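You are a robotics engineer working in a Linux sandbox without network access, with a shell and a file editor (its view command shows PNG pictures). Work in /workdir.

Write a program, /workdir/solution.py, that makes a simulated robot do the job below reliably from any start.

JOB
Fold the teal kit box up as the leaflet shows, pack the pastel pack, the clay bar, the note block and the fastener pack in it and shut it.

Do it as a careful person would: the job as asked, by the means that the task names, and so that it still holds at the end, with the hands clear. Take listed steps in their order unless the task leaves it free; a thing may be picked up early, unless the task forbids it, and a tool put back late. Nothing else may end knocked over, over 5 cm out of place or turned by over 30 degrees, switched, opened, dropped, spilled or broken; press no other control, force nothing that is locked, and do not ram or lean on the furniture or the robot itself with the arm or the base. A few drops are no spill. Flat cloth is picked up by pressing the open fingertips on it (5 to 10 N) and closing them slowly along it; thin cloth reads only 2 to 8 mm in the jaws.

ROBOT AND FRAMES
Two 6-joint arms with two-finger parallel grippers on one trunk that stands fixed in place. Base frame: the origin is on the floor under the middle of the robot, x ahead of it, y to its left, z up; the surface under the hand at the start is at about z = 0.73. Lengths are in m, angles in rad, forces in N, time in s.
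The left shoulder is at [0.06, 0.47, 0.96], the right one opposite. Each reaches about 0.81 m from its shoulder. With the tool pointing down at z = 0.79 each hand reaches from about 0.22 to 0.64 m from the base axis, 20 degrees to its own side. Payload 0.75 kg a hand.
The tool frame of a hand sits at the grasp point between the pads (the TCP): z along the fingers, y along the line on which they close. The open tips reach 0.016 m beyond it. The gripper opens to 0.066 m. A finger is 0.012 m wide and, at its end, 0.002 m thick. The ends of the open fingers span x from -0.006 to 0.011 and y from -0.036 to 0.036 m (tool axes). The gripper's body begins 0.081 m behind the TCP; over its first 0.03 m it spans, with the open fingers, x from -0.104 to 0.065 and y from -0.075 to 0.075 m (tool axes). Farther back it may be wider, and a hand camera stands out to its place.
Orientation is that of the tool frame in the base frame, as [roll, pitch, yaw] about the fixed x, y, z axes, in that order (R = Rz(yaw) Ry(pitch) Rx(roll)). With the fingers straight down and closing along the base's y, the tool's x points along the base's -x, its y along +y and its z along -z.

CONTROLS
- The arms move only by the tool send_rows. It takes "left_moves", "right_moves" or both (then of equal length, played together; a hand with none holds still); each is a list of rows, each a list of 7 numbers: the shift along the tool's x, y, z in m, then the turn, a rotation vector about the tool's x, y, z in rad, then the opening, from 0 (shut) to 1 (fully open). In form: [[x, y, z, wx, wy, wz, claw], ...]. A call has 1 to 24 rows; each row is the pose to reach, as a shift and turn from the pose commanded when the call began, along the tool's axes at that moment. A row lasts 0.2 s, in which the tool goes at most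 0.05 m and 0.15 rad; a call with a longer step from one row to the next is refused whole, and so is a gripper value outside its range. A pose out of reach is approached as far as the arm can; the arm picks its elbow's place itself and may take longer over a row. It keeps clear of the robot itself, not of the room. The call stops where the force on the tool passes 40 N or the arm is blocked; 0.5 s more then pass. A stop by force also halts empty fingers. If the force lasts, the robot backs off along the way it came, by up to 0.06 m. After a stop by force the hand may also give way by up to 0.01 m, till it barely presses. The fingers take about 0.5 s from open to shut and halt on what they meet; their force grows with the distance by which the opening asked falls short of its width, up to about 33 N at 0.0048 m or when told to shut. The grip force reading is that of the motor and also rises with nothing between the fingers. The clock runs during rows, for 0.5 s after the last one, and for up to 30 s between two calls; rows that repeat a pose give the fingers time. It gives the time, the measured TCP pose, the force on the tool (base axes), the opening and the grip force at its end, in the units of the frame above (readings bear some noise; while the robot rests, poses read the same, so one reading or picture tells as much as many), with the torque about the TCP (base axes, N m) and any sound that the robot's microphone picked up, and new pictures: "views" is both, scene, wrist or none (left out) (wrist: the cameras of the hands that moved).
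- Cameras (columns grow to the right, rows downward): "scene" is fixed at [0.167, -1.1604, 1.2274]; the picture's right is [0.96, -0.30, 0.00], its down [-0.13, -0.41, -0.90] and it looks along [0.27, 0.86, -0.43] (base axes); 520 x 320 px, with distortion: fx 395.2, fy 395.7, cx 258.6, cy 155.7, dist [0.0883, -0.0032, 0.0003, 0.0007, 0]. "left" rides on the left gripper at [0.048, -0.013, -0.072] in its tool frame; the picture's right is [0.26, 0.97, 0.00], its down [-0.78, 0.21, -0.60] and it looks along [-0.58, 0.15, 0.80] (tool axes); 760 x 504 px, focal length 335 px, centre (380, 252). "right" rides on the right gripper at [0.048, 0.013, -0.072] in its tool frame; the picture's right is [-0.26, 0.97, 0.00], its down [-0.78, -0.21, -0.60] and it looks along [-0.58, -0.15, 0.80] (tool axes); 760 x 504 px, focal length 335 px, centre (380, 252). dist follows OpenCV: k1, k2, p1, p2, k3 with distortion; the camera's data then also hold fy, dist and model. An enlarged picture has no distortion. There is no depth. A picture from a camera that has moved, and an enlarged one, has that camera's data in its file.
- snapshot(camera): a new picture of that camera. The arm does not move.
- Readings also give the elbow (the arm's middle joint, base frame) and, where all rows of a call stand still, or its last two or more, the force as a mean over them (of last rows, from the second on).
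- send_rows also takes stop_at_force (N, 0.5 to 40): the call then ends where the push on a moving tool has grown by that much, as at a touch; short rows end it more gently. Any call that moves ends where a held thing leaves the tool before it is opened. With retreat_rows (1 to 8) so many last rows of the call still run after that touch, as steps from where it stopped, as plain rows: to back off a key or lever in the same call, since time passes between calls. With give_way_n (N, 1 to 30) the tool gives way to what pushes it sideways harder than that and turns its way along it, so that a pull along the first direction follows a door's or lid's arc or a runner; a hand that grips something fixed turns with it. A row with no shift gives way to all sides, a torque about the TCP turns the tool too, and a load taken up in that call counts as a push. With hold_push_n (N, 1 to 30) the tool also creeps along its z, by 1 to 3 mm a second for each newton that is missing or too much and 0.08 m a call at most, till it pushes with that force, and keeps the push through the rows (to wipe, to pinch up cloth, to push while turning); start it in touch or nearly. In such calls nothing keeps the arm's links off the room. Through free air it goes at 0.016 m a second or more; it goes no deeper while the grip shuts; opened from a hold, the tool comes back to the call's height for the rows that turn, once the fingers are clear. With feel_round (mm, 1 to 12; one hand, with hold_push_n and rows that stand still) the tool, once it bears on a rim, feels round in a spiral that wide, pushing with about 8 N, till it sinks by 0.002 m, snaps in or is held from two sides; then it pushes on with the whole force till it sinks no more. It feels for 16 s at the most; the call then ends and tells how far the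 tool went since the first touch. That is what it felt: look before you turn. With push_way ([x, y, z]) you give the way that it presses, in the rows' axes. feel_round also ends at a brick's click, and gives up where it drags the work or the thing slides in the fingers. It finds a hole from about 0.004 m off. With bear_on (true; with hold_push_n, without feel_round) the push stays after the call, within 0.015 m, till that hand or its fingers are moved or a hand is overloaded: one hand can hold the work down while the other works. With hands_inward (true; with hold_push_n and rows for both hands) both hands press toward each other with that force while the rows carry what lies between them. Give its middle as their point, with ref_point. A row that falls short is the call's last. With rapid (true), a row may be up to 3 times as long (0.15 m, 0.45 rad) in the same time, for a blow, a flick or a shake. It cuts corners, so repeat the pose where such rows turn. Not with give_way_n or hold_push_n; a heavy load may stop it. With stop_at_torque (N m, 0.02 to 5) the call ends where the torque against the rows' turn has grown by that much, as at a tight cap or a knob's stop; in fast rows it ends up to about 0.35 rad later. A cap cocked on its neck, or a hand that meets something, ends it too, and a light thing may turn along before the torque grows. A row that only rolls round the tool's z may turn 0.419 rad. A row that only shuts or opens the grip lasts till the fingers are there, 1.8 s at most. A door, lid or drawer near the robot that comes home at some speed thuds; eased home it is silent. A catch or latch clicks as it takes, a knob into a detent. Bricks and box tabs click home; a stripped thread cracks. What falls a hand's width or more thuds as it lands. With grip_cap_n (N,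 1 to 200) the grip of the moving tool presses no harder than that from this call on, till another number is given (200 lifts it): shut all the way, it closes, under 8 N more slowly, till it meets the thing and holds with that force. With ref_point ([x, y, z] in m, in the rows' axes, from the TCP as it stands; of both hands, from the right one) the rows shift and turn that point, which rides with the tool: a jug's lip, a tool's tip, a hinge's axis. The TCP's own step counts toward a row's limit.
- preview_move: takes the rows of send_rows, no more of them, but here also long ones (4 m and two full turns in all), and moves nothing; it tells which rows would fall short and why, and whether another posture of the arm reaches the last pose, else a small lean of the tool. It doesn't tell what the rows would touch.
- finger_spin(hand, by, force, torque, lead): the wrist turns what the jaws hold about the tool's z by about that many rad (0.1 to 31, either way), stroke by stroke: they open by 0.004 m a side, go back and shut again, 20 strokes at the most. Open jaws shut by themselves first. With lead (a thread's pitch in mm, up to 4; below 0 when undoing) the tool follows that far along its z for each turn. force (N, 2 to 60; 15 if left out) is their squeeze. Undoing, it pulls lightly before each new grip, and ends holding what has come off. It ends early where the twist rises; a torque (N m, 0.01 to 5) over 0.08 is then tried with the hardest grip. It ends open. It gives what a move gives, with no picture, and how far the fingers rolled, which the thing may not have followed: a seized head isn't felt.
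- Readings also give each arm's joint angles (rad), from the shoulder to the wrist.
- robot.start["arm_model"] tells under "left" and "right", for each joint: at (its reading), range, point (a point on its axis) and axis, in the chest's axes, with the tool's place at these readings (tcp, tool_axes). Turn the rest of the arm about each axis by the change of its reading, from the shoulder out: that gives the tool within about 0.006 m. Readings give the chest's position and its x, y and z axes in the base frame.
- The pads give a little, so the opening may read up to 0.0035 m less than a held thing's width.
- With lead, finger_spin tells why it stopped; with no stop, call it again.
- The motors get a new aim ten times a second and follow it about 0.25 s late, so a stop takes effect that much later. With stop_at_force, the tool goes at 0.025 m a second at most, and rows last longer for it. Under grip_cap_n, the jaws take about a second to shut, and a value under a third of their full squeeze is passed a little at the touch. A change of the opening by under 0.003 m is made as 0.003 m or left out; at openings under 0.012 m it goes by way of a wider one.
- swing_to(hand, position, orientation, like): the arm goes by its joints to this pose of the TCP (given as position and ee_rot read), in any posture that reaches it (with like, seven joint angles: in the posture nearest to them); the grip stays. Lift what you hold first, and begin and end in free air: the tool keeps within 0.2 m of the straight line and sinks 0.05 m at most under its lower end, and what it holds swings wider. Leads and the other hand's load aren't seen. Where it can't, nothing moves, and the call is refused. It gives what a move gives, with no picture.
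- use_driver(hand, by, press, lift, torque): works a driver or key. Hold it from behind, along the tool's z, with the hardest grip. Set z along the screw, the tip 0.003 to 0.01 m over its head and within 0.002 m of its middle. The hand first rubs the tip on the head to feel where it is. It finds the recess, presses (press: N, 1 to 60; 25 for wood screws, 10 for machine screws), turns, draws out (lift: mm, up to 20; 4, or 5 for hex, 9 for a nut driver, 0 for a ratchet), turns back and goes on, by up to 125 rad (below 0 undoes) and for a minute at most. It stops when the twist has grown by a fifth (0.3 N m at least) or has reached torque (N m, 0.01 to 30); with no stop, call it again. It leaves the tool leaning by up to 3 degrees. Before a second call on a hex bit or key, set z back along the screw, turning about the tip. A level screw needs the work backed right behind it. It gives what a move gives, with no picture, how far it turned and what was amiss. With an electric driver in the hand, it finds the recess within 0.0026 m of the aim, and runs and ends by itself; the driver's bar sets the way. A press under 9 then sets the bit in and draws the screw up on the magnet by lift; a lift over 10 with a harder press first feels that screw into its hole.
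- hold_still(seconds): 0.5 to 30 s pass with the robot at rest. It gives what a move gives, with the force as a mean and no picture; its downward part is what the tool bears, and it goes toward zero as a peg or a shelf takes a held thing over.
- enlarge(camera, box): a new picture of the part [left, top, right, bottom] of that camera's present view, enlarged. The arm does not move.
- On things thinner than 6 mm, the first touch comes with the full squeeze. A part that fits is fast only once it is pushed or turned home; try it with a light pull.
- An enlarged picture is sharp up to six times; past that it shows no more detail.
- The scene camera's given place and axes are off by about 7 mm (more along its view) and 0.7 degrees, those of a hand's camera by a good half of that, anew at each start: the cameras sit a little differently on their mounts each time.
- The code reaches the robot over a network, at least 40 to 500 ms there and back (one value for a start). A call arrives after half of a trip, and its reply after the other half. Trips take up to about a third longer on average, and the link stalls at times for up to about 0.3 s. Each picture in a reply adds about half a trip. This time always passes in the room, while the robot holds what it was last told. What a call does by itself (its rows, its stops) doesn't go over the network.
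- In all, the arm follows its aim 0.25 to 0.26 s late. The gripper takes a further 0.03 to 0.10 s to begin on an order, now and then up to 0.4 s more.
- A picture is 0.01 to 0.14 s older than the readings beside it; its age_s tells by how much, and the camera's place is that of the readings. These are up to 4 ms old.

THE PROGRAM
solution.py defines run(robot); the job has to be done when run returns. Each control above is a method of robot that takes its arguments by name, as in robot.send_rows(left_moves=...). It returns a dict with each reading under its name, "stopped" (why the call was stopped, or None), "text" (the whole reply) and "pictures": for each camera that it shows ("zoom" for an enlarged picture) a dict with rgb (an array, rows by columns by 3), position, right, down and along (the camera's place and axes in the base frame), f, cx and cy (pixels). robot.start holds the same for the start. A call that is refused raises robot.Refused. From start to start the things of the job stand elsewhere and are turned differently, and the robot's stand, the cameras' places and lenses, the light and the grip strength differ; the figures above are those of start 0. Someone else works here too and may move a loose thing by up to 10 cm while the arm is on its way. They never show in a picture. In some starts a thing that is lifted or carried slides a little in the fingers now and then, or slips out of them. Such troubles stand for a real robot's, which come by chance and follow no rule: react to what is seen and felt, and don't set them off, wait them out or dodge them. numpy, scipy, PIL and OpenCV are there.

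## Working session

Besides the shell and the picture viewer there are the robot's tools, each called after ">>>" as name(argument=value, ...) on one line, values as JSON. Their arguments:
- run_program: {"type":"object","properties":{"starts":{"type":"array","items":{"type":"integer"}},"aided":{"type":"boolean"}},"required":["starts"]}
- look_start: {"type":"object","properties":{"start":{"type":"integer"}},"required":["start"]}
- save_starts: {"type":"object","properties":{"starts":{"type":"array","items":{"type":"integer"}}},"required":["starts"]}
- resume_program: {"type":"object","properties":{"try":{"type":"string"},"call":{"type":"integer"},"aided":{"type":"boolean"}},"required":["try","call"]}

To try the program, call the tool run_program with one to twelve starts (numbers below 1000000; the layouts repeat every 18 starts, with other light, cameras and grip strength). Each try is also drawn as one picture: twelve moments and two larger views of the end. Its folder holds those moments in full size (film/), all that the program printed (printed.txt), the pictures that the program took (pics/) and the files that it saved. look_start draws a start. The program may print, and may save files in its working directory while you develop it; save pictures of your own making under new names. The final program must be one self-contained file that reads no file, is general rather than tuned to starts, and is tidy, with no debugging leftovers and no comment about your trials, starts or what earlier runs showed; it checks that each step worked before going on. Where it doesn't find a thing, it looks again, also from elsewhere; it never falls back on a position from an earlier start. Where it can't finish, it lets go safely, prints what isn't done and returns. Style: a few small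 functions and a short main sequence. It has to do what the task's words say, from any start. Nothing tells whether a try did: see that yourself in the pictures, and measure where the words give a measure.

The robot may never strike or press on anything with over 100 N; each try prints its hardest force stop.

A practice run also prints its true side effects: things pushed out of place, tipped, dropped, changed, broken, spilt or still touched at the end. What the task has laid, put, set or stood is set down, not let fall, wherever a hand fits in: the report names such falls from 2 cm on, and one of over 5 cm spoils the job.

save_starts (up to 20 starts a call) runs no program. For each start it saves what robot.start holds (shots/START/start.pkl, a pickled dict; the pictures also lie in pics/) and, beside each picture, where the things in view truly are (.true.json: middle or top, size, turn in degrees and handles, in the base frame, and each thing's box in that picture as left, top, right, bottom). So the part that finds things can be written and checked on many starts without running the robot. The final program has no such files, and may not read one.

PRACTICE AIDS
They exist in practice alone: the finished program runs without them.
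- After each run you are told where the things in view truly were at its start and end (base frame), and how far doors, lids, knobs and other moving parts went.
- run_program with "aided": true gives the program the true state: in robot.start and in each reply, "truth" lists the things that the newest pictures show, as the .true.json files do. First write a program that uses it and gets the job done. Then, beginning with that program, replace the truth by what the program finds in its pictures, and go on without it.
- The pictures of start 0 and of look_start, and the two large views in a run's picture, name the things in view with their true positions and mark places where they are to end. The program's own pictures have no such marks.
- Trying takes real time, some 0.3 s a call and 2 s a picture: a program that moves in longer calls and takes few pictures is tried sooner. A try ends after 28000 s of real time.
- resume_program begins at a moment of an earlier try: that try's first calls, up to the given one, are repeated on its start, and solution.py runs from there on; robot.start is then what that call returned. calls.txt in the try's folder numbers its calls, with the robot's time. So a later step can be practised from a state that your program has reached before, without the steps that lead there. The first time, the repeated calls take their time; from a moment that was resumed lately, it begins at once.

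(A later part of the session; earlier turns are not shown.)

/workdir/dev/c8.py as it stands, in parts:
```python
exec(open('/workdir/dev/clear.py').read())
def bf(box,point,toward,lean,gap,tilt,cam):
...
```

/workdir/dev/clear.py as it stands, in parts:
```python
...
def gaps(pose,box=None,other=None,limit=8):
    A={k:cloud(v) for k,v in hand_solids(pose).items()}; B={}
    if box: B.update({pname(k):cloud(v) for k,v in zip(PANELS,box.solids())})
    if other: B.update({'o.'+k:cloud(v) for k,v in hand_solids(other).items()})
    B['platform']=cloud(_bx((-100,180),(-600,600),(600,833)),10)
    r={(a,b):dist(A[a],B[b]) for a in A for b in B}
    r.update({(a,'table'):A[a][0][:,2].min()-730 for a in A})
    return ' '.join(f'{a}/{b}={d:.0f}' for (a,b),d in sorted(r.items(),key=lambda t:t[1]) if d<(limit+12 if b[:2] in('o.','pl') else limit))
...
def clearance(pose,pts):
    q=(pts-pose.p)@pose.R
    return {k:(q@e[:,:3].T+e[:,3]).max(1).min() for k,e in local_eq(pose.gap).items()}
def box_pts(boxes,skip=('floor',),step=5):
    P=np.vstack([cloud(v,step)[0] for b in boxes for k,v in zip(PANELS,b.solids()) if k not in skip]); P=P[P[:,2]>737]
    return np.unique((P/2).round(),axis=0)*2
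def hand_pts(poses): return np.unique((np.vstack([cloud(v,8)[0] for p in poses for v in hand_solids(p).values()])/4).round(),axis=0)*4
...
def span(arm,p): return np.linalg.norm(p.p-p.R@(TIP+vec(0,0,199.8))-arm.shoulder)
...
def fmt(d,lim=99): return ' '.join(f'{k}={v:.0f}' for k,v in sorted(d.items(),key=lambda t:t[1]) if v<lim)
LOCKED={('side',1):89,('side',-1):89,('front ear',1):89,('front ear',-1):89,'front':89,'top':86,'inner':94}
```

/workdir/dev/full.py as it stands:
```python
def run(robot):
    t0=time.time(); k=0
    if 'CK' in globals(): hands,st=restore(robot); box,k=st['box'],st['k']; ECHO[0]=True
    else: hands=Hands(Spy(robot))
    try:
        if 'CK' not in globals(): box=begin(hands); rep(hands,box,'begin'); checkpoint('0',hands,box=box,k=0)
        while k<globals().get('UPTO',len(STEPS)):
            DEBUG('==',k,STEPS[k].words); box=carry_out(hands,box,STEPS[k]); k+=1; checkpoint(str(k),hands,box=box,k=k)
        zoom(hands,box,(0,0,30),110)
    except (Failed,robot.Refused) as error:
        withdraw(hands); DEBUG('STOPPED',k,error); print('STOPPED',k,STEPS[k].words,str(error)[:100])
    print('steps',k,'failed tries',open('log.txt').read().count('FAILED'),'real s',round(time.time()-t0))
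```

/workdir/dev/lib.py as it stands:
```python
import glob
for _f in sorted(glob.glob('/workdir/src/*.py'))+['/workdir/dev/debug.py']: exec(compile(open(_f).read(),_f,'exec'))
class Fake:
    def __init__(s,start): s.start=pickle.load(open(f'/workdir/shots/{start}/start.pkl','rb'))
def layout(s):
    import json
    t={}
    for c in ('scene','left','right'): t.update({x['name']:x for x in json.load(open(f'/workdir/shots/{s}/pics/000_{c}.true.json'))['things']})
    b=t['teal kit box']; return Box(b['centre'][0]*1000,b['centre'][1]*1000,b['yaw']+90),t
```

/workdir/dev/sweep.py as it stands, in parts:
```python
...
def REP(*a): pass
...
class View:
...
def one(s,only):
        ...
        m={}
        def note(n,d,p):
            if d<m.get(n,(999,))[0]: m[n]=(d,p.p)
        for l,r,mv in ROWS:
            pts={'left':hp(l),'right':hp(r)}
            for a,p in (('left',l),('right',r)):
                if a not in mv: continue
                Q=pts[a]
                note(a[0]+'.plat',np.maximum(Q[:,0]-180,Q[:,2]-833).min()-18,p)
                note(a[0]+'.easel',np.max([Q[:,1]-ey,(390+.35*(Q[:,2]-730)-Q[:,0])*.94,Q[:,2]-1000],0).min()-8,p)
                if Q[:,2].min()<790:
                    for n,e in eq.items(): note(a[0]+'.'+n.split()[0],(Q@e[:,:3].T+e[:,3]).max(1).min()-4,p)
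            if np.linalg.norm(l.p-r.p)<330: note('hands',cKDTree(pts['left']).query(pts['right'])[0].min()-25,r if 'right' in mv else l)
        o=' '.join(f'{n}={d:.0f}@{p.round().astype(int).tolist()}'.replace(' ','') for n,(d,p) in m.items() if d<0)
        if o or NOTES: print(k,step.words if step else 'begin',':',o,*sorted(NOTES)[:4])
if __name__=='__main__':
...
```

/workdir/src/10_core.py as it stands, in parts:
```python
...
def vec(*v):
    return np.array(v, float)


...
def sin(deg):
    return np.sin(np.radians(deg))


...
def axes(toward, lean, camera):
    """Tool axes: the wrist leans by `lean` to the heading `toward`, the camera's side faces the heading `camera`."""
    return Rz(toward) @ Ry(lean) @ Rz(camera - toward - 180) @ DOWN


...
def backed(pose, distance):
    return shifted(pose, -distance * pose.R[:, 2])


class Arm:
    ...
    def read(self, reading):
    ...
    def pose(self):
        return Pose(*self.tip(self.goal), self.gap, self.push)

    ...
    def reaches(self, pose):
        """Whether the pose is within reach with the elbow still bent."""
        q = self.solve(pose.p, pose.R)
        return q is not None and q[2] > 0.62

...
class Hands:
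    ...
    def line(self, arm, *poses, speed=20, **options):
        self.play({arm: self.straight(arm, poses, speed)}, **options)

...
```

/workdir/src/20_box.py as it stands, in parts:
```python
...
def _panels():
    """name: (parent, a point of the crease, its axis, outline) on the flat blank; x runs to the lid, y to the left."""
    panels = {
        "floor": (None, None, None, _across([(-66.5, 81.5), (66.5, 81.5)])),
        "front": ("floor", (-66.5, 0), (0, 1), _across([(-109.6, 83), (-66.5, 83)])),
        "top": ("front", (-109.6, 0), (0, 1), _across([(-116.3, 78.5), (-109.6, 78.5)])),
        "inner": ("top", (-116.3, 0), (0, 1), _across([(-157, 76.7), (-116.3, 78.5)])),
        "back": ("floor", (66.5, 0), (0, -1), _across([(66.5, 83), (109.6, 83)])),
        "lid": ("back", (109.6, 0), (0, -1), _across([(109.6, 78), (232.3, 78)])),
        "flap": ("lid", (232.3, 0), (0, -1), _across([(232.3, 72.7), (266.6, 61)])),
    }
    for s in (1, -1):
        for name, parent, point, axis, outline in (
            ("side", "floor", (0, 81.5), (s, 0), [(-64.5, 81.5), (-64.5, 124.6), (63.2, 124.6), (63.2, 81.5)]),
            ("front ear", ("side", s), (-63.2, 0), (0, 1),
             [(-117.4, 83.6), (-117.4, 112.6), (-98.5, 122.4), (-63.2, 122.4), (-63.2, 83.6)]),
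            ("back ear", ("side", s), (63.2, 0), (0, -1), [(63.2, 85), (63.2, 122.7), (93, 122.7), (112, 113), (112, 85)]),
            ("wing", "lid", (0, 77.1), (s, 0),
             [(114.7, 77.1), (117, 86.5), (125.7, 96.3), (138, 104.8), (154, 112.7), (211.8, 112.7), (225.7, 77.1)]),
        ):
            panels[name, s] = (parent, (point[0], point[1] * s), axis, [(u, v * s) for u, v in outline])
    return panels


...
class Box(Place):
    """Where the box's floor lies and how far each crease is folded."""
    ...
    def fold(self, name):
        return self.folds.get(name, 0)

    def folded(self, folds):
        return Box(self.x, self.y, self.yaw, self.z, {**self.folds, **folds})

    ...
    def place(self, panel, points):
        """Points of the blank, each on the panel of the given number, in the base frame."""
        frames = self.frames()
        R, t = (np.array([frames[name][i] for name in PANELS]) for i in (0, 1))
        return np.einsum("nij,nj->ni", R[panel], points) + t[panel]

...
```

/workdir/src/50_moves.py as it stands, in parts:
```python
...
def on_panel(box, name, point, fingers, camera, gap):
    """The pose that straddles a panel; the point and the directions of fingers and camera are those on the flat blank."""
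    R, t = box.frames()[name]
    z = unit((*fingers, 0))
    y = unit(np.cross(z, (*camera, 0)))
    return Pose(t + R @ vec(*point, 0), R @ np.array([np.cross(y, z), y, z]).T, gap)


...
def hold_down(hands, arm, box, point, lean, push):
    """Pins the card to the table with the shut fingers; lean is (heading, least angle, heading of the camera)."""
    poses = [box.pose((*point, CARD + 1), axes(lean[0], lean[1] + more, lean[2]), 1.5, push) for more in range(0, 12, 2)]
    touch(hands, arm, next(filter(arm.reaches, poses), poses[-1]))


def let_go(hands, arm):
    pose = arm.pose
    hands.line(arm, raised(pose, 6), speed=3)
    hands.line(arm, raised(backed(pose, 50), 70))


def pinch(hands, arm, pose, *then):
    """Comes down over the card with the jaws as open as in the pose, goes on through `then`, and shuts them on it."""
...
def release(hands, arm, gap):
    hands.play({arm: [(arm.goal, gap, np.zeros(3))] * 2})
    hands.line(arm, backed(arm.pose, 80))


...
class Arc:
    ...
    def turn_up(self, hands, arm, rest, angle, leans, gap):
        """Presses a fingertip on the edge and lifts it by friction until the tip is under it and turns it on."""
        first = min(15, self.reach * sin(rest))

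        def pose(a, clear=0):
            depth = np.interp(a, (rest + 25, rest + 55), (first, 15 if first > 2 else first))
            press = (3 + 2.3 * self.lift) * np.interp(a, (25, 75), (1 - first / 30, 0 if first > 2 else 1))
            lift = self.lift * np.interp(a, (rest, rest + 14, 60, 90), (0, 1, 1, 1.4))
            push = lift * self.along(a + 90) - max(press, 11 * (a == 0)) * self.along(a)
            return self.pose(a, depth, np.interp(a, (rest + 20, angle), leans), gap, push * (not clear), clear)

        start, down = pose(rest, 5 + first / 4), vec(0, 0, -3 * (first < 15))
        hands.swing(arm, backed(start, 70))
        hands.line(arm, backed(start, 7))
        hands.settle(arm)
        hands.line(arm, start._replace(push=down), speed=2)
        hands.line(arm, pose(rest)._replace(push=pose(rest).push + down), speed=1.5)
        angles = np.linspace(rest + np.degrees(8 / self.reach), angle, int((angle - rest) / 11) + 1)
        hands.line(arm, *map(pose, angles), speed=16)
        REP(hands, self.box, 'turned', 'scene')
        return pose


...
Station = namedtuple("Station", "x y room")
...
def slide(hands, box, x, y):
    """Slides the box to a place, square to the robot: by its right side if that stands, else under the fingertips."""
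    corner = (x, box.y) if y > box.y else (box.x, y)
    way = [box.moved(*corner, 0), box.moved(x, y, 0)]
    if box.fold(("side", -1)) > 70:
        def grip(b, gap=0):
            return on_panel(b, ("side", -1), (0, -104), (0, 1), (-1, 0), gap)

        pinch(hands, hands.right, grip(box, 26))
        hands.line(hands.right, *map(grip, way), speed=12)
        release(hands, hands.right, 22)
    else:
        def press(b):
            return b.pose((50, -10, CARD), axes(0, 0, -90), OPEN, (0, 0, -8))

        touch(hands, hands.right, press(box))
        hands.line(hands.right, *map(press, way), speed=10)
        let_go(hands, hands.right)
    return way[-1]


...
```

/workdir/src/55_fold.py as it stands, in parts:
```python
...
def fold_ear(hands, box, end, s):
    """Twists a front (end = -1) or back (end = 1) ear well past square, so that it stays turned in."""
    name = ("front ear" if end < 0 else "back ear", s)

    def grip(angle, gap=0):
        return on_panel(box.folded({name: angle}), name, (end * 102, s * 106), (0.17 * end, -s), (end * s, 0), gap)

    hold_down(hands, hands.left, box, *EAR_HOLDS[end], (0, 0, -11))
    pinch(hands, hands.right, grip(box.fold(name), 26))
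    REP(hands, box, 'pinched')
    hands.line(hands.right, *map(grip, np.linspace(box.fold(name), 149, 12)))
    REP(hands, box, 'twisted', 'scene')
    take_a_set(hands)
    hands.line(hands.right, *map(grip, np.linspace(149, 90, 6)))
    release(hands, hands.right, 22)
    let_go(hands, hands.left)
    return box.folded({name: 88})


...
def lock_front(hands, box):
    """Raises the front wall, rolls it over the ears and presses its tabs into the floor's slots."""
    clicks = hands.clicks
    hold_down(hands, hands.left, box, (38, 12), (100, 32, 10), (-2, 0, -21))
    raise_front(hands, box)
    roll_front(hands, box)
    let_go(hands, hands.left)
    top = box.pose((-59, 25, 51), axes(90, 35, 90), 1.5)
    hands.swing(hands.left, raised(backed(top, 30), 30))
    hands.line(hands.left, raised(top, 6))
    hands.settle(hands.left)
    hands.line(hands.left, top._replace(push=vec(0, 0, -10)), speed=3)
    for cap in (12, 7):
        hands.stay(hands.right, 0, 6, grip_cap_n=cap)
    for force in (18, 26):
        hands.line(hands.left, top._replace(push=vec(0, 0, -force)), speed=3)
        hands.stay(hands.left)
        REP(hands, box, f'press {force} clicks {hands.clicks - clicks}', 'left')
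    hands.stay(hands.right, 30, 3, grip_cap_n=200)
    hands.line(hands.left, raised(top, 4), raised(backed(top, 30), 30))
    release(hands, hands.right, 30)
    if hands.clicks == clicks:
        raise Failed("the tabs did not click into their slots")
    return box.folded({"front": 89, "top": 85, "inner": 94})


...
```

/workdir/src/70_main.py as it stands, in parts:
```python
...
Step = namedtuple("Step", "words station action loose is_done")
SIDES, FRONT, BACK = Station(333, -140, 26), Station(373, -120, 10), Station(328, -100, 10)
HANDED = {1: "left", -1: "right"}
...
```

```bash
cd /workdir && cat > dev/c10.py <<'E'
exec(open('/workdir/dev/clear.py').read())
import itertools
def earp(box,end,s):
    name=("front ear" if end<0 else "back ear",s)
    g=lambda a,gap=0: on_panel(box.folded({name:a}),name,(end*102,s*106),(0.17*end,-s),(end*s,0),gap)
    return [g(a) for a in range(0,151,15)]+[backed(g(0,26),d) for d in (0,40,85)]+[backed(g(90,22),d) for d in (40,80)]
for end,X,Y,folds,pts in ((-1,377,-150,{('side',1):89,('side',-1):89},[(u,v,4) for u,v in ((30,12),(50,12),(85,10),(85,25),(125,40),(130,60),(150,70),(150,95),(170,93))]),
                          (1,332,-165,LOCKED,[(u,v,4) for u,v in ((-35,12),(-15,12),(150,70),(150,95),(170,95),(200,95))]+[(-62,v,47) for v in (0,30,60,75)])):
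  for s in (1,-1):
    box=Box(X,Y,0,730,folds); T=cKDTree(hand_pts(earp(box,end,s)))
    B=box_pts([box.folded({("front ear" if end<0 else "back ear",s):a}) for a in (0,40,90,150)]); res=[]
    for pt,tw,ln,cam in itertools.product(pts,(75,90,105,120,135),(30,35,40,45),(-120,-90,0,30,90,150,180,210)):
        p=box.pose(pt,axes(tw,ln,cam),1.5)
        if not L.reaches(p): continue
        Bq=B if pt[2]<10 else B[np.linalg.norm(B-p.p,axis=1)>14]
        c=min(clearance(p,Bq).values())
        if c<4: continue
        Q=hand_pts([p]); far=Q[Q[:,1]>box.y+105]; low=far[:,2].min()-730
        if low<30 or np.maximum(Q[:,0]-180,Q[:,2]-833).min()<30: continue
        res.append((T.query(Q)[0].min(),c,low,span(L,p),*pt,tw,ln,cam))
    print(end,s)
    for r in sorted(res)[::-1][:6]: print('  ',np.round(r).astype(int))
E
time python3 dev/c10.py
```

```text
-1 1
   [  0  10  46 586  30  12   4 105  35  90]
   [  0   8  34 581  30  12   4 105  35 -90]
   [  0   7  34 572  30  12   4 105  40  90]
   [  0   6  34 580  30  12   4 120  35 180]
-1 -1
   [ 24   8  34 581  30  12   4 105  35 -90]
   [ 15  11  38 576  30  12   4 120  35 -90]
   [ 12  16  42 581  30  12   4 135  35 -90]
   [  4   6  34 580  30  12   4 120  35 180]
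   [  4   6  34 577  30  12   4 120  35   0]
   [  0  12  46 586  30  12   4 105  35  90]Traceback (most recent call last):
  File "/workdir/dev/c10.py", line 18, in <module>
    Q=hand_pts([p]); far=Q[Q[:,1]>box.y+105]; low=far[:,2].min()-730
                                                  ~~~~~~~~~~~~^^
    return umr_minimum(a, axis, None, out, keepdims, initial, where)
ValueError: zero-size array to reduction operation minimum which has no identity

real	0m2.718s
user	0m2.871s
sys	0m0.032s
```

```bash
cd /workdir && sed -i 's/far\[:,2\].min()-730/far[:,2].min(initial=999)-730/; s/(-1,377,-150,/(-1,332,-165,/; s/(150,95),(170,93))\]/(150,95),(170,93),(185,97))]/; s/(170,95),(200,95))/(170,95),(185,97),(200,98))/; s/if low<30 or/if low<(30 if pt[0]<140 else 12) or/' dev/c10.py && python3 dev/c10.py
```

```text
-1 1
   [ 63  15  14 573 150  70   4 105  45 180]
   [  63    7   14  582  150   70    4  105   40 -120]
   [ 63  17  14 572 150  70   4 105  45 210]
   [ 55   9  14 559 150  70   4 120  45 210]
   [ 55   9  18 572 150  70   4 120  40 210]
   [ 51   9  26 585 150  70   4 120  35 210]
-1 -1
   [125  17  14 572 150  70   4 105  45 210]
   [120  12  18 580 150  70   4 105  40 -90]
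   [119  15  14 573 150  70   4 105  45 180]
   [ 119    7   14  582  150   70    4  105   40 -120]
   [115  11  14 569 150  70   4 105  45   0]
   [114   9  14 559 150  70   4 120  45 210]
1 1
   [  0  17  14 572 150  70   4 105  45 210]
   [  0  15  14 580 150  95   4 135  30  30]
   [  0  15  14 573 150  70   4 105  45 180]
   [  0  13  14 570 150  70   4 105  45  30]
   [  0  12  14 581 150  70   4 105  40  30]
   [  0  12  18 580 150  70   4 105  40 -90]
1 -1
   [ 71   6  50 481 -62  75  47  75  45 -90]
   [ 71  17  14 572 150  70   4 105  45 210]
   [ 70   8  54 459 -62  75  47  90  45  30]
   [  67    4   50  482  -62   75   47   75   45 -120]
   [  64    7   14  582  150   70    4  105   40 -120]
   [ 63  12  18 580 150  70   4 105  40 -90]
```

```bash
cd /workdir && python3 - <<'E'
def sub(f,a,b):
    s=open(f).read(); assert a in s,(f,a); open(f,'w').write(s.replace(a,b,1))
f='src/55_fold.py'
sub(f,'''    hold_down(hands, hands.left, box, *EAR_HOLDS[end], (0, 0, -11))
    pinch(hands, hands.right, grip(box.fold(name), 26))
    REP(hands, box, 'pinched')
    hands.line(hands.right, *map(grip, np.linspace(box.fold(name), 149, 12)))
''','''    pinch(hands, hands.right, grip(box.fold(name), 26, 0))
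    hands.line(hands.right, grip(box.fold(name)))
    REP(hands, box, 'pinched', 'scene')
    hands.line(hands.right, *map(grip, np.linspace(box.fold(name), 149, 12)))
''')
sub(f,'''    def grip(angle, gap=0):
        return on_panel(box.folded({name: angle}), name, (end * 102, s * 106), (0.17 * end, -s), (end * s, 0), gap)
''','''    def grip(angle, gap=0, force=8):
        pose = on_panel(box.folded({name: angle}), name, (end * 102, s * 106), (0.17 * end, -s), (end * s, 0), gap)
        return pose._replace(push=vec(0, 0, -force))
''')
sub(f,'''so that it stays turned in."""''','''bearing down on it to keep the box in place."""''')
sub(f,'''    release(hands, hands.right, 22)
    let_go(hands, hands.left)
    return box.folded({name: 88})


EAR_HOLDS = {-1: ((170, 93), (115, 38, 205)), 1: ((200, 95), (95, 43, 180))}
''','''    release(hands, hands.right, 22)
    return box.folded({name: 88})
''')
sub(f,'(38, 12), (100, 32, 10)','(38, 15), (108, 32, 10)')
m='src/50_moves.py'
sub(m,'''for more in range(0, 12, 2)]''','''for more in range(5)]''')
sub(m,'''        first = min(15, self.reach * sin(rest))

''','''        first = min(15, self.reach * sin(rest))
        more = next((m for m in range(12) if arm.reaches(self.pose(rest + 10, 0, leans[0] + m, gap))), 12)

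''')
sub(m,'np.interp(a, (rest + 20, angle), leans), gap','np.interp(a, (rest + 20, angle), leans) + more, gap')
sub('src/70_main.py','Station(333, -140, 26), Station(373, -120, 10), Station(328, -100, 10)','Station(310, -125, 17), Station(375, -102, 8), Station(329, -100, 9)')
s='dev/sweep.py'
sub(s,"note('hands',cKDTree(pts['left']).query(pts['right'])[0].min()-25,r if 'right' in mv else l)","d=cKDTree(pts['left']).query(pts['right'])[0].min()-22; note('hands',d,r if 'right' in mv else l); W.append((d,l,r))")
sub(s,"        m={}\n","        m={}; W=[]\n")
sub(s,"        if o or NOTES:","        if 'hands' in o: w=min(W,key=lambda w:w[0]); o+=' '+gaps(w[2],None,w[1],8).split(' ')[0]\n        if o or NOTES:")
sub(s,"Q[:,2]-833).min()-18","Q[:,2]-833).min()-12")
E
python3 dev/sweep.py "[7,1,15]"
```

```text
--- layout 7 edge 45 easel -298
0 fold up the right side :  at 314,-127
1 fold up the left side : hands=-16@[299,-40,764] rail/o.rail=2
2 turn in the left front ear :  at 379,-104
4 crease the front wall : r.easel=-4@[433,-215,888] hands=-6@[297,-119,740] rail/o.mount=12
5 lock the front wall : r.plat=-6@[239,-146,777] hands=-11@[416,-85,758] f-/table=6 singular right
6 turn in the left back ear :  at 333,-102
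11 fold the left wing : hands=-2@[287,52,917] rail/o.rail=15
13 pack the note block :  left 26
14 pack the pastel pack :  left 16
15 pack the fastener pack :  left 18
16 pack the clay bar :  left 16
--- layout 1 edge -56 easel -402
0 fold up the right side :  at 314,-199
1 fold up the left side : hands=-14@[299,-102,734] f-/table=3 FAIL the left hand cannot reach [ 299. -113.  764.]
2 turn in the left front ear : hands=-2@[316,-89,757] f-/table=3 FAIL the right hand cannot reach [291.  -1. 732.] at 379,-190
4 crease the front wall :  FAIL the left hand cannot reach [ 297. -205.  742.] stretched left
5 lock the front wall :  FAIL the left hand cannot reach [ 417. -175.  844.]
6 turn in the left back ear :  FAIL the right hand cannot reach [421.  -2. 732.] at 333,-191
13 pack the note block :  right 12
14 pack the pastel pack :  right 24
15 pack the fastener pack :  right 12
16 pack the clay bar :  right 12
17 shut the lid :  FAIL the left hand cannot reach [ 423. -166.  763.]
--- layout 15 edge 1 easel -346
0 fold up the right side : l.fastener=-0@[324,-107,734] at 314,-142
1 fold up the left side : hands=-16@[299,-55,764] rail/o.rail=2
2 turn in the left front ear :  at 379,-104
4 crease the front wall : hands=-6@[297,-119,740] rail/o.mount=12
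5 lock the front wall : r.plat=-6@[239,-146,777] hands=-11@[416,-85,758] f-/table=6 singular right
6 turn in the left back ear :  at 333,-102
11 fold the left wing : hands=-2@[287,52,917] rail/o.rail=15
13 pack the note block :  right 12
14 pack the pastel pack :  left 16
15 pack the fastener pack :  left 18
16 pack the clay bar :  left 16
```

```bash
cd /workdir && wc -l src/*.py dev/full.py dev/debug.py dev/sweep.py && cat build.sh && cat src/10_core.py src/20_box.py
```

```text
  312 src/10_core.py
  107 src/20_box.py
  185 src/30_vision.py
   60 src/40_survey.py
  103 src/45_track.py
   58 src/47_goods.py
  169 src/50_moves.py
  255 src/55_fold.py
   77 src/60_pack.py
   77 src/70_main.py
   12 dev/full.py
   70 dev/debug.py
   78 dev/sweep.py
 1563 total
#!/bin/bash
# usage: build.sh experiment.py [checkpoint.pkl|-] [UPTO]
cd /workdir; cat src/*.py dev/debug.py > solution.py
if [ -n "$2" -a "$2" != "-" ]; then echo "CK='$(base64 -w0 $2)'" >> solution.py; fi
if [ -n "$3" ]; then echo "UPTO=$3" >> solution.py; fi
cat $1 >> solution.py; python3 -m py_compile solution.py
"""Folds the kit box, packs the four goods and shuts it. Lengths are in mm, fold angles in degrees."""
from collections import namedtuple
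from functools import partial

import cv2
import numpy as np
from scipy.spatial.transform import Rotation


class Failed(Exception):
    """A step could not be finished."""


class Stopped(Failed):
    """The robot ended a move early."""


# ---------------------------------------------------------------- geometry

def vec(*v):
    return np.array(v, float)


def unit(v):
    return np.asarray(v, float) / np.linalg.norm(v)


def rotv(v):
    return cv2.Rodrigues(np.asarray(v, float))[0]


def logr(R):
    return Rotation.from_matrix(R).as_rotvec()


def turn(axis, rad):
    c, s = np.cos(rad), np.sin(rad)
    return np.array(([[1, 0, 0], [0, c, -s], [0, s, c]], [[c, 0, s], [0, 1, 0], [-s, 0, c]],
                     [[c, -s, 0], [s, c, 0], [0, 0, 1]])[axis])


def Rx(deg):
    return turn(0, np.radians(deg))


def Ry(deg):
    return turn(1, np.radians(deg))


def Rz(deg):
    return turn(2, np.radians(deg))


def cos(deg):
    return np.cos(np.radians(deg))


def sin(deg):
    return np.sin(np.radians(deg))


def heading(deg):
    return vec(cos(deg), sin(deg), 0)


def gauss_newton(residual, x, sigma, mean, scale, steps=5):
    """Robust least squares with a Gaussian prior; gives the estimate, its covariance and the residuals."""
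    x = np.array(x, float)
    for _ in range(steps):
        r = residual(x)
        J = np.array([(residual(x + e * 0.02) - r) / 0.02 for e in np.eye(len(x))]).T
        w = 0.25 / (1 + (r / scale) ** 2) / max(1, scale)
        H = J.T @ (J * w[:, None]) + np.diag(sigma ** -2.0)
        x = x - np.linalg.solve(H, J.T @ (w * r) + (x - mean) / sigma ** 2)
    return x, np.linalg.inv(H), residual(x)


# ---------------------------------------------------------------- arms

# The point between the fingertips' ends, the tool's axes, the opening and the force to bear with (N).
Pose = namedtuple("Pose", "p R gap push", defaults=(np.zeros(3),))
OPEN = 66.0
TIP = vec(3.4, 0, 15.8)                  # the fingertips' end, from the TCP
DOWN = np.diag([-1.0, 1.0, -1.0])
LINKS = np.array([(0, 0, 0), (60, 0, 300), (200, 0, 0), (100, 0, 0), (100, 0, 0), (99.8, 0, 0)])
FLANGE = np.array([[0, 0, 1.0], [0, 1, 0], [-1, 0, 0]])
LOW = vec(-3.0, -1.75, 0.3, -2.9, -1.75, -2.9)
HIGH = vec(3.0, 1.2, 3.05, 2.9, 2.15, 2.9)
STIFFNESS = vec(70, 215, 185, 75, 110, 30)


def axes(toward, lean, camera):
    """Tool axes: the wrist leans by `lean` to the heading `toward`, the camera's side faces the heading `camera`."""
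    return Rz(toward) @ Ry(lean) @ Rz(camera - toward - 180) @ DOWN


def shifted(pose, shift):
    return pose._replace(p=pose.p + shift, push=np.zeros(3))


def raised(pose, height):
    return shifted(pose, vec(0, 0, height))


def backed(pose, distance):
    return shifted(pose, -distance * pose.R[:, 2])


class Arm:
    """Kinematics of one arm. Joint values are those of the motors; `offset` turns them into true angles."""

    def __init__(self, name, reading):
        self.name, self.side = name, 1 if name == "left" else -1
        self.shoulder = vec(60, 470 * self.side, 960)
        self.offset, self.mount, self.white = np.zeros(6), np.zeros(6), np.ones(3)
        self.read(reading)
        self.gap = self.width
        self.adopt_reading()
        self.sent = self.tcp(self.q + 0.87 * self.friction(self.q)[1])

    def read(self, reading):
        self.reading = (1000 * vec(*reading[self.name + "_position"]),
                        Rotation.from_euler("xyz", reading[self.name + "_ee_rot"]).as_matrix())
        q = vec(*reading[self.name + "_joint angles"])[[0, 1, 3, 4, 5, 6]]
        q *= (-self.side, 1, 1, -self.side, 1, -self.side)
        self.q = self.refine(self.reading[0] + self.reading[1] @ TIP, self.reading[1], q)
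        self.width = 1000 * reading[self.name + "_gripper_width"]
        self.force, self.grip = vec(*reading[self.name + "_ft_force"]), reading[self.name + "_gripper_force"]

    def adopt_reading(self):
        """Takes the measured pose for the commanded one, as the robot does after a stop."""
        self.sent, self.goal = self.reading, self.q.copy()
        self.lean, self.trim, self.push = np.zeros(6), np.zeros(6), np.zeros(3)

    def chain(self, q):
        p, R, points, axes = self.shoulder, np.eye(3), [], []
        for axis, angle, link in zip((2, 1, 1, 0, 1, 0), q - vec(0, 0, np.pi / 2, 0, 0, 0), LINKS):
            points.append(p)
            axes.append(R[:, axis])
            R = R @ turn(axis, angle)
            p = p + R @ link
        R = R @ FLANGE
        return p + R @ TIP, R, np.array(points), np.array(axes)

    def refine(self, p, R, q):
        for _ in range(12):
            p0, R0, points, axes = self.chain(q)
            e = np.r_[(p - p0) / 300, logr(R @ R0.T)]
            if np.abs(e).max() < 1e-5:
                break
            J = np.vstack([np.cross(axes, p0 - points).T / 300, axes.T])
            d = np.linalg.solve(J.T @ J + 1e-4 * np.eye(6), J.T @ e)
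            q = q + d * min(1, 0.3 / np.abs(d).max())
        return q

    def tip(self, q):
        """True pose of the fingertips at these motor angles."""
        return self.chain(q + self.offset / 1000)[:2]

    @property
    def pose(self):
        return Pose(*self.tip(self.goal), self.gap, self.push)

    def solve(self, p, R, near=None):
        """Motor angles for a true pose, or None out of reach. `near` picks the wrist's posture."""
        w = p - R @ (TIP + vec(0, 0, 199.8)) - self.shoulder
        upper, span = np.hypot(60, 300), np.linalg.norm(w)
        if span > upper + 299:
            return None
        rise = np.arcsin(w[2] / span) + np.arccos((upper ** 2 + span ** 2 - 300 ** 2) / (2 * upper * span))
        pitch = np.pi - np.arccos((upper ** 2 + 300 ** 2 - span ** 2) / (600 * upper)) - rise
        waist, shoulder = np.arctan2(w[1], w[0]), np.arctan2(300, 60) - rise
        M = (turn(2, waist) @ turn(1, pitch)).T @ R @ FLANGE.T
        options = [vec(waist, shoulder, pitch + np.pi / 2 - shoulder, np.arctan2(s * M[1, 0], -s * M[2, 0]),
                       s * np.arccos(np.clip(M[0, 0], -1, 1)), np.arctan2(s * M[0, 1], s * M[0, 2]))
                   - self.offset / 1000 for s in (1, -1)]
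        q = options[0] if near is None else min(options, key=lambda o: abs(o[3] - near[3]))
        return q if (q > LOW).all() and (q < HIGH).all() else None

    def reaches(self, pose):
        """Whether the pose is within reach with the elbow still bent."""
        q = self.solve(pose.p, pose.R)
        return q is not None and q[2] > 0.62

    def friction(self, q):
        """Half width of the band in which each joint comes to rest, and the lead that makes up for its sag."""
        tip, _, points, axes = self.chain(q)
        weight = sum(share * np.cross(axes, p - points)[:, 2] * (np.arange(6) <= last) for share, p, last in
                     ((0.5, points[2], 1), (0.35, points[4], 2), (0.15, tip, 4))) / 1000
        return ((vec(4.8, 4, 5, 2.7, 2.5, 6) + 24 * np.abs(weight)) / 1000, vec(0, 60, 62, 320, 140, 0) * weight / 1000)

    def command(self, q):
        """Makes q the goal; gives the TCP pose to command so that the tip gets there and bears with `push`."""
        step = q - self.goal
        self.lean = np.clip(self.lean + step / 0.0015, -1, 1)
        self.trim *= np.exp(-np.abs(step[:3]).sum() / 0.6)
        self.goal = q
        band, sag = self.friction(q)
        tip, _, points, axes = self.chain(q)
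        strain = np.cross(axes, tip - points) @ self.push / 1000 / STIFFNESS
        return self.tcp(q + self.lean * band + sag + strain + self.trim)

    def tcp(self, q):
        p, R = self.chain(q)[:2]
        return p - R @ TIP, R


class Hands:
    """Moves the two arms along paths given in the base frame."""

    def __init__(self, robot):
        self.robot = robot
        self.left, self.right = Arm("left", robot.start), Arm("right", robot.start)
        self.clicks, self.bare_table = 0, None

    def play(self, paths, **options):
        """paths: arm -> list of (motor angles, opening, push), a row each."""
        rows = []
        for i in range(max(map(len, paths.values()))):
            steps = {}
            for arm, path in paths.items():
                q, arm.gap, arm.push = path[min(i, len(path) - 1)]
                (p0, R0), (p, R) = rows[-1][arm][:2] if rows else arm.sent, arm.command(q)
                steps[arm] = (p0, R0, p - p0, logr(R0.T @ R))
            count = 1 + int(max(max(np.linalg.norm(d) / 48, np.linalg.norm(w) / 0.145) for _, _, d, w in steps.values()))
            rows += [{arm: (p + f * d, R @ rotv(f * w), arm.gap) for arm, (p, R, d, w) in steps.items()}
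                     for f in np.arange(1, count + 1) / count]
        for first in range(0, len(rows), 24):
            self.send(rows[first:first + 24], options)

    def send(self, rows, options):
        moves = {}
        for arm in rows[0]:
            (p0, R0), arm.sent = arm.sent, rows[-1][arm][:2]
            moves[arm.name + "_moves"] = np.array([[*(R0.T @ (p - p0) / 1000), *logr(R0.T @ R), np.clip(gap / OPEN, 0, 1)]
                                                   for p, R, gap in (row[arm] for row in rows)]).tolist()
        reply = self.robot.send_rows(**moves, **options)
        self.clicks += "click" in reply["text"]
        for arm in (self.left, self.right):
            arm.read(reply)
        DEBUG_LOG(self, reply)
        short = [arm for arm in (self.left, self.right) if reply["stopped"] or arm.name + " hand out of reach" in reply["text"]]
        for arm in short:
            if arm in rows[0]:
                arm.adopt_reading()
            else:
                arm.sent = arm.reading
        for arm in short:
            if arm not in rows[0] and arm.push.any():
                self.stay(arm)
        if short:
            raise Stopped(reply["stopped"] or f"the {short[0].name} hand fell short")

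    @staticmethod
    def straight(arm, poses, speed):
        """Rows along straight lines through the poses, at `speed` mm a row."""
        q, path = arm.goal, []
        here = arm.pose
        for pose in poses:
            w = logr(here.R.T @ pose.R)
            count = int(np.ceil(max(np.linalg.norm(pose.p - here.p) / speed, np.linalg.norm(w) / min(0.125, speed / 70), 0.1)))
            for f in np.arange(1, count + 1) / count:
                q = arm.solve(here.p + f * (pose.p - here.p), here.R @ rotv(f * w), q)
                if q is None:
                    raise Failed(f"the {arm.name} hand cannot reach {np.round(pose.p)}")
                path.append((q, here.gap + f * (pose.gap - here.gap), here.push + f * (pose.push - here.push)))
            here = pose
        return path

    @staticmethod
    def by_joints(arm, pose):
        """Rows that take the joints evenly to a pose."""
        q = arm.solve(pose.p, pose.R)
        if q is None:
            raise Failed(f"the {arm.name} hand cannot reach {np.round(pose.p)}")
        fine = [arm.goal + f * (q - arm.goal) for f in np.linspace(0, 1, 13)]
        tips = [arm.tip(a) for a in fine]
        most = max(max(np.linalg.norm(b[0] - a[0]) / 32, np.linalg.norm(logr(a[1].T @ b[1])) / 0.11)
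                   for a, b in zip(tips, tips[1:]))
        count = int(12 * most) + 1
        return [(arm.goal + (q - arm.goal) * (i + 1) / count, pose.gap, pose.push) for i in range(count)]

    def line(self, arm, *poses, speed=20, **options):
        self.play({arm: self.straight(arm, poses, speed)}, **options)

    def insist(self, arm, *poses, speed=20):
        """Works through the poses; after a stop it goes on from the nearest of them."""
        for _ in range(3):
            try:
                return self.line(arm, *poses, speed=speed)
            except Stopped:
                poses = poses[int(np.argmin([np.linalg.norm(pose.p - arm.pose.p) for pose in poses])):]
        raise Failed(f"the {arm.name} hand is blocked")

    def swing(self, arm, pose):
        self.play({arm: self.by_joints(arm, pose)})

    def stay(self, arm, gap=None, rows=2, **options):
        self.play({arm: [(arm.goal, arm.gap if gap is None else gap, arm.push)] * rows}, **options)

    def settle(self, arm, within=1.2):
        """Corrects what friction has left between the goal and the reading, in free air."""
        for _ in range(3):
            error = arm.goal - arm.q
            if np.linalg.norm(arm.tip(arm.goal)[0] - arm.tip(arm.q)[0]) < within:
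                break
            band = arm.friction(arm.goal)[0]
            wrong = np.abs(error) > vec(0.7, 0.7, 1, 3, 2, 5) / 1000
            lean = np.where(wrong, np.sign(error), arm.lean)
            arm.trim += np.where(lean == arm.lean, error * wrong, -0.25 * lean * band)
            arm.lean = lean
            self.stay(arm)


# ---------------------------------------------------------------- the box

TABLE, CARD = 730.0, 3.0


def _across(half):
    return half + [(u, -v) for u, v in half[::-1]]


def _panels():
    """name: (parent, a point of the crease, its axis, outline) on the flat blank; x runs to the lid, y to the left."""
    panels = {
        "floor": (None, None, None, _across([(-66.5, 81.5), (66.5, 81.5)])),
        "front": ("floor", (-66.5, 0), (0, 1), _across([(-109.6, 83), (-66.5, 83)])),
        "top": ("front", (-109.6, 0), (0, 1), _across([(-116.3, 78.5), (-109.6, 78.5)])),
        "inner": ("top", (-116.3, 0), (0, 1), _across([(-157, 76.7), (-116.3, 78.5)])),
        "back": ("floor", (66.5, 0), (0, -1), _across([(66.5, 83), (109.6, 83)])),
        "lid": ("back", (109.6, 0), (0, -1), _across([(109.6, 78), (232.3, 78)])),
        "flap": ("lid", (232.3, 0), (0, -1), _across([(232.3, 72.7), (266.6, 61)])),
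    }
    for s in (1, -1):
        for name, parent, point, axis, outline in (
            ("side", "floor", (0, 81.5), (s, 0), [(-64.5, 81.5), (-64.5, 124.6), (63.2, 124.6), (63.2, 81.5)]),
            ("front ear", ("side", s), (-63.2, 0), (0, 1),
             [(-117.4, 83.6), (-117.4, 112.6), (-98.5, 122.4), (-63.2, 122.4), (-63.2, 83.6)]),
            ("back ear", ("side", s), (63.2, 0), (0, -1), [(63.2, 85), (63.2, 122.7), (93, 122.7), (112, 113), (112, 85)]),
            ("wing", "lid", (0, 77.1), (s, 0),
             [(114.7, 77.1), (117, 86.5), (125.7, 96.3), (138, 104.8), (154, 112.7), (211.8, 112.7), (225.7, 77.1)]),
        ):
            panels[name, s] = (parent, (point[0], point[1] * s), axis, [(u, v * s) for u, v in outline])
    return panels


def _rim_samples():
    """Points along every panel's outline: panel number, place and direction on the blank."""
    rows = []
    for k, (_, _, _, outline) in enumerate(PANELS.values()):
        for a, b in zip(np.array(outline, float), np.roll(outline, -1, 0)):
            length = np.linalg.norm(b - a)
            count = int((length - 3) / 4 + 0.5)
            rows += [[k, *(a + (b - a) * (1.5 + (i + 0.5) / count * (length - 3)) / length), *unit(b - a)]
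                     for i in range(count)]
    return np.array(rows)


PANELS = _panels()
RIM = _rim_samples()


class Place:
    """Where a thing stands: the middle of its underside, and how it is turned."""

    def __init__(self, x, y, yaw, z):
        self.x, self.y, self.yaw, self.z = x, y, yaw, z
        self.origin, self.R = vec(x, y, z), Rz(yaw)

    def pose(self, p, R, gap, push=(0, 0, 0)):
        """A pose of the fingertips, from the thing's frame into the base frame."""
        return Pose(self.origin + self.R @ np.asarray(p, float), self.R @ R, gap, self.R @ np.asarray(push, float))

    def local(self, p):
        return (p - self.origin) @ self.R


class Box(Place):
    """Where the box's floor lies and how far each crease is folded."""

    def __init__(self, x, y, yaw, z=TABLE, folds=None):
        super().__init__(x, y, yaw, z)
        self.folds = dict(folds or {})

    def fold(self, name):
        return self.folds.get(name, 0)

    def folded(self, folds):
        return Box(self.x, self.y, self.yaw, self.z, {**self.folds, **folds})

    def moved(self, x, y, yaw):
        return Box(x, y, yaw, self.z, self.folds)

    def point(self, name, u, v, w=0):
        """A point of the blank (w from its middle plane, up) on that panel, in the box's frame."""
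        R, t = self.frames()[name]
        return self.local(t + R @ vec(u, v, w))

    def frames(self):
        """name -> (R, t), which take a point of the flat blank's middle plane into the base frame."""
        frames = {"floor": (self.R, self.origin + vec(0, 0, CARD / 2))}
        for name, (parent, point, axis, _) in PANELS.items():
            if parent:
                R, c = rotv(np.radians(self.fold(name)) * vec(*axis, 0)), vec(*point, 0)
                Rp, tp = frames[parent]
                frames[name] = (Rp @ R, tp + Rp @ (c - R @ c))
        return frames

    def place(self, panel, points):
        """Points of the blank, each on the panel of the given number, in the base frame."""
        frames = self.frames()
        R, t = (np.array([frames[name][i] for name in PANELS]) for i in (0, 1))
        return np.einsum("nij,nj->ni", R[panel], points) + t[panel]

    def solids(self):
        """The corners of each panel's two faces."""
        return [np.array([(u, v, z) for z in (-CARD / 2, CARD / 2) for u, v in PANELS[name][3]]) @ R.T + t
                for name, (R, t) in self.frames().items()]
```

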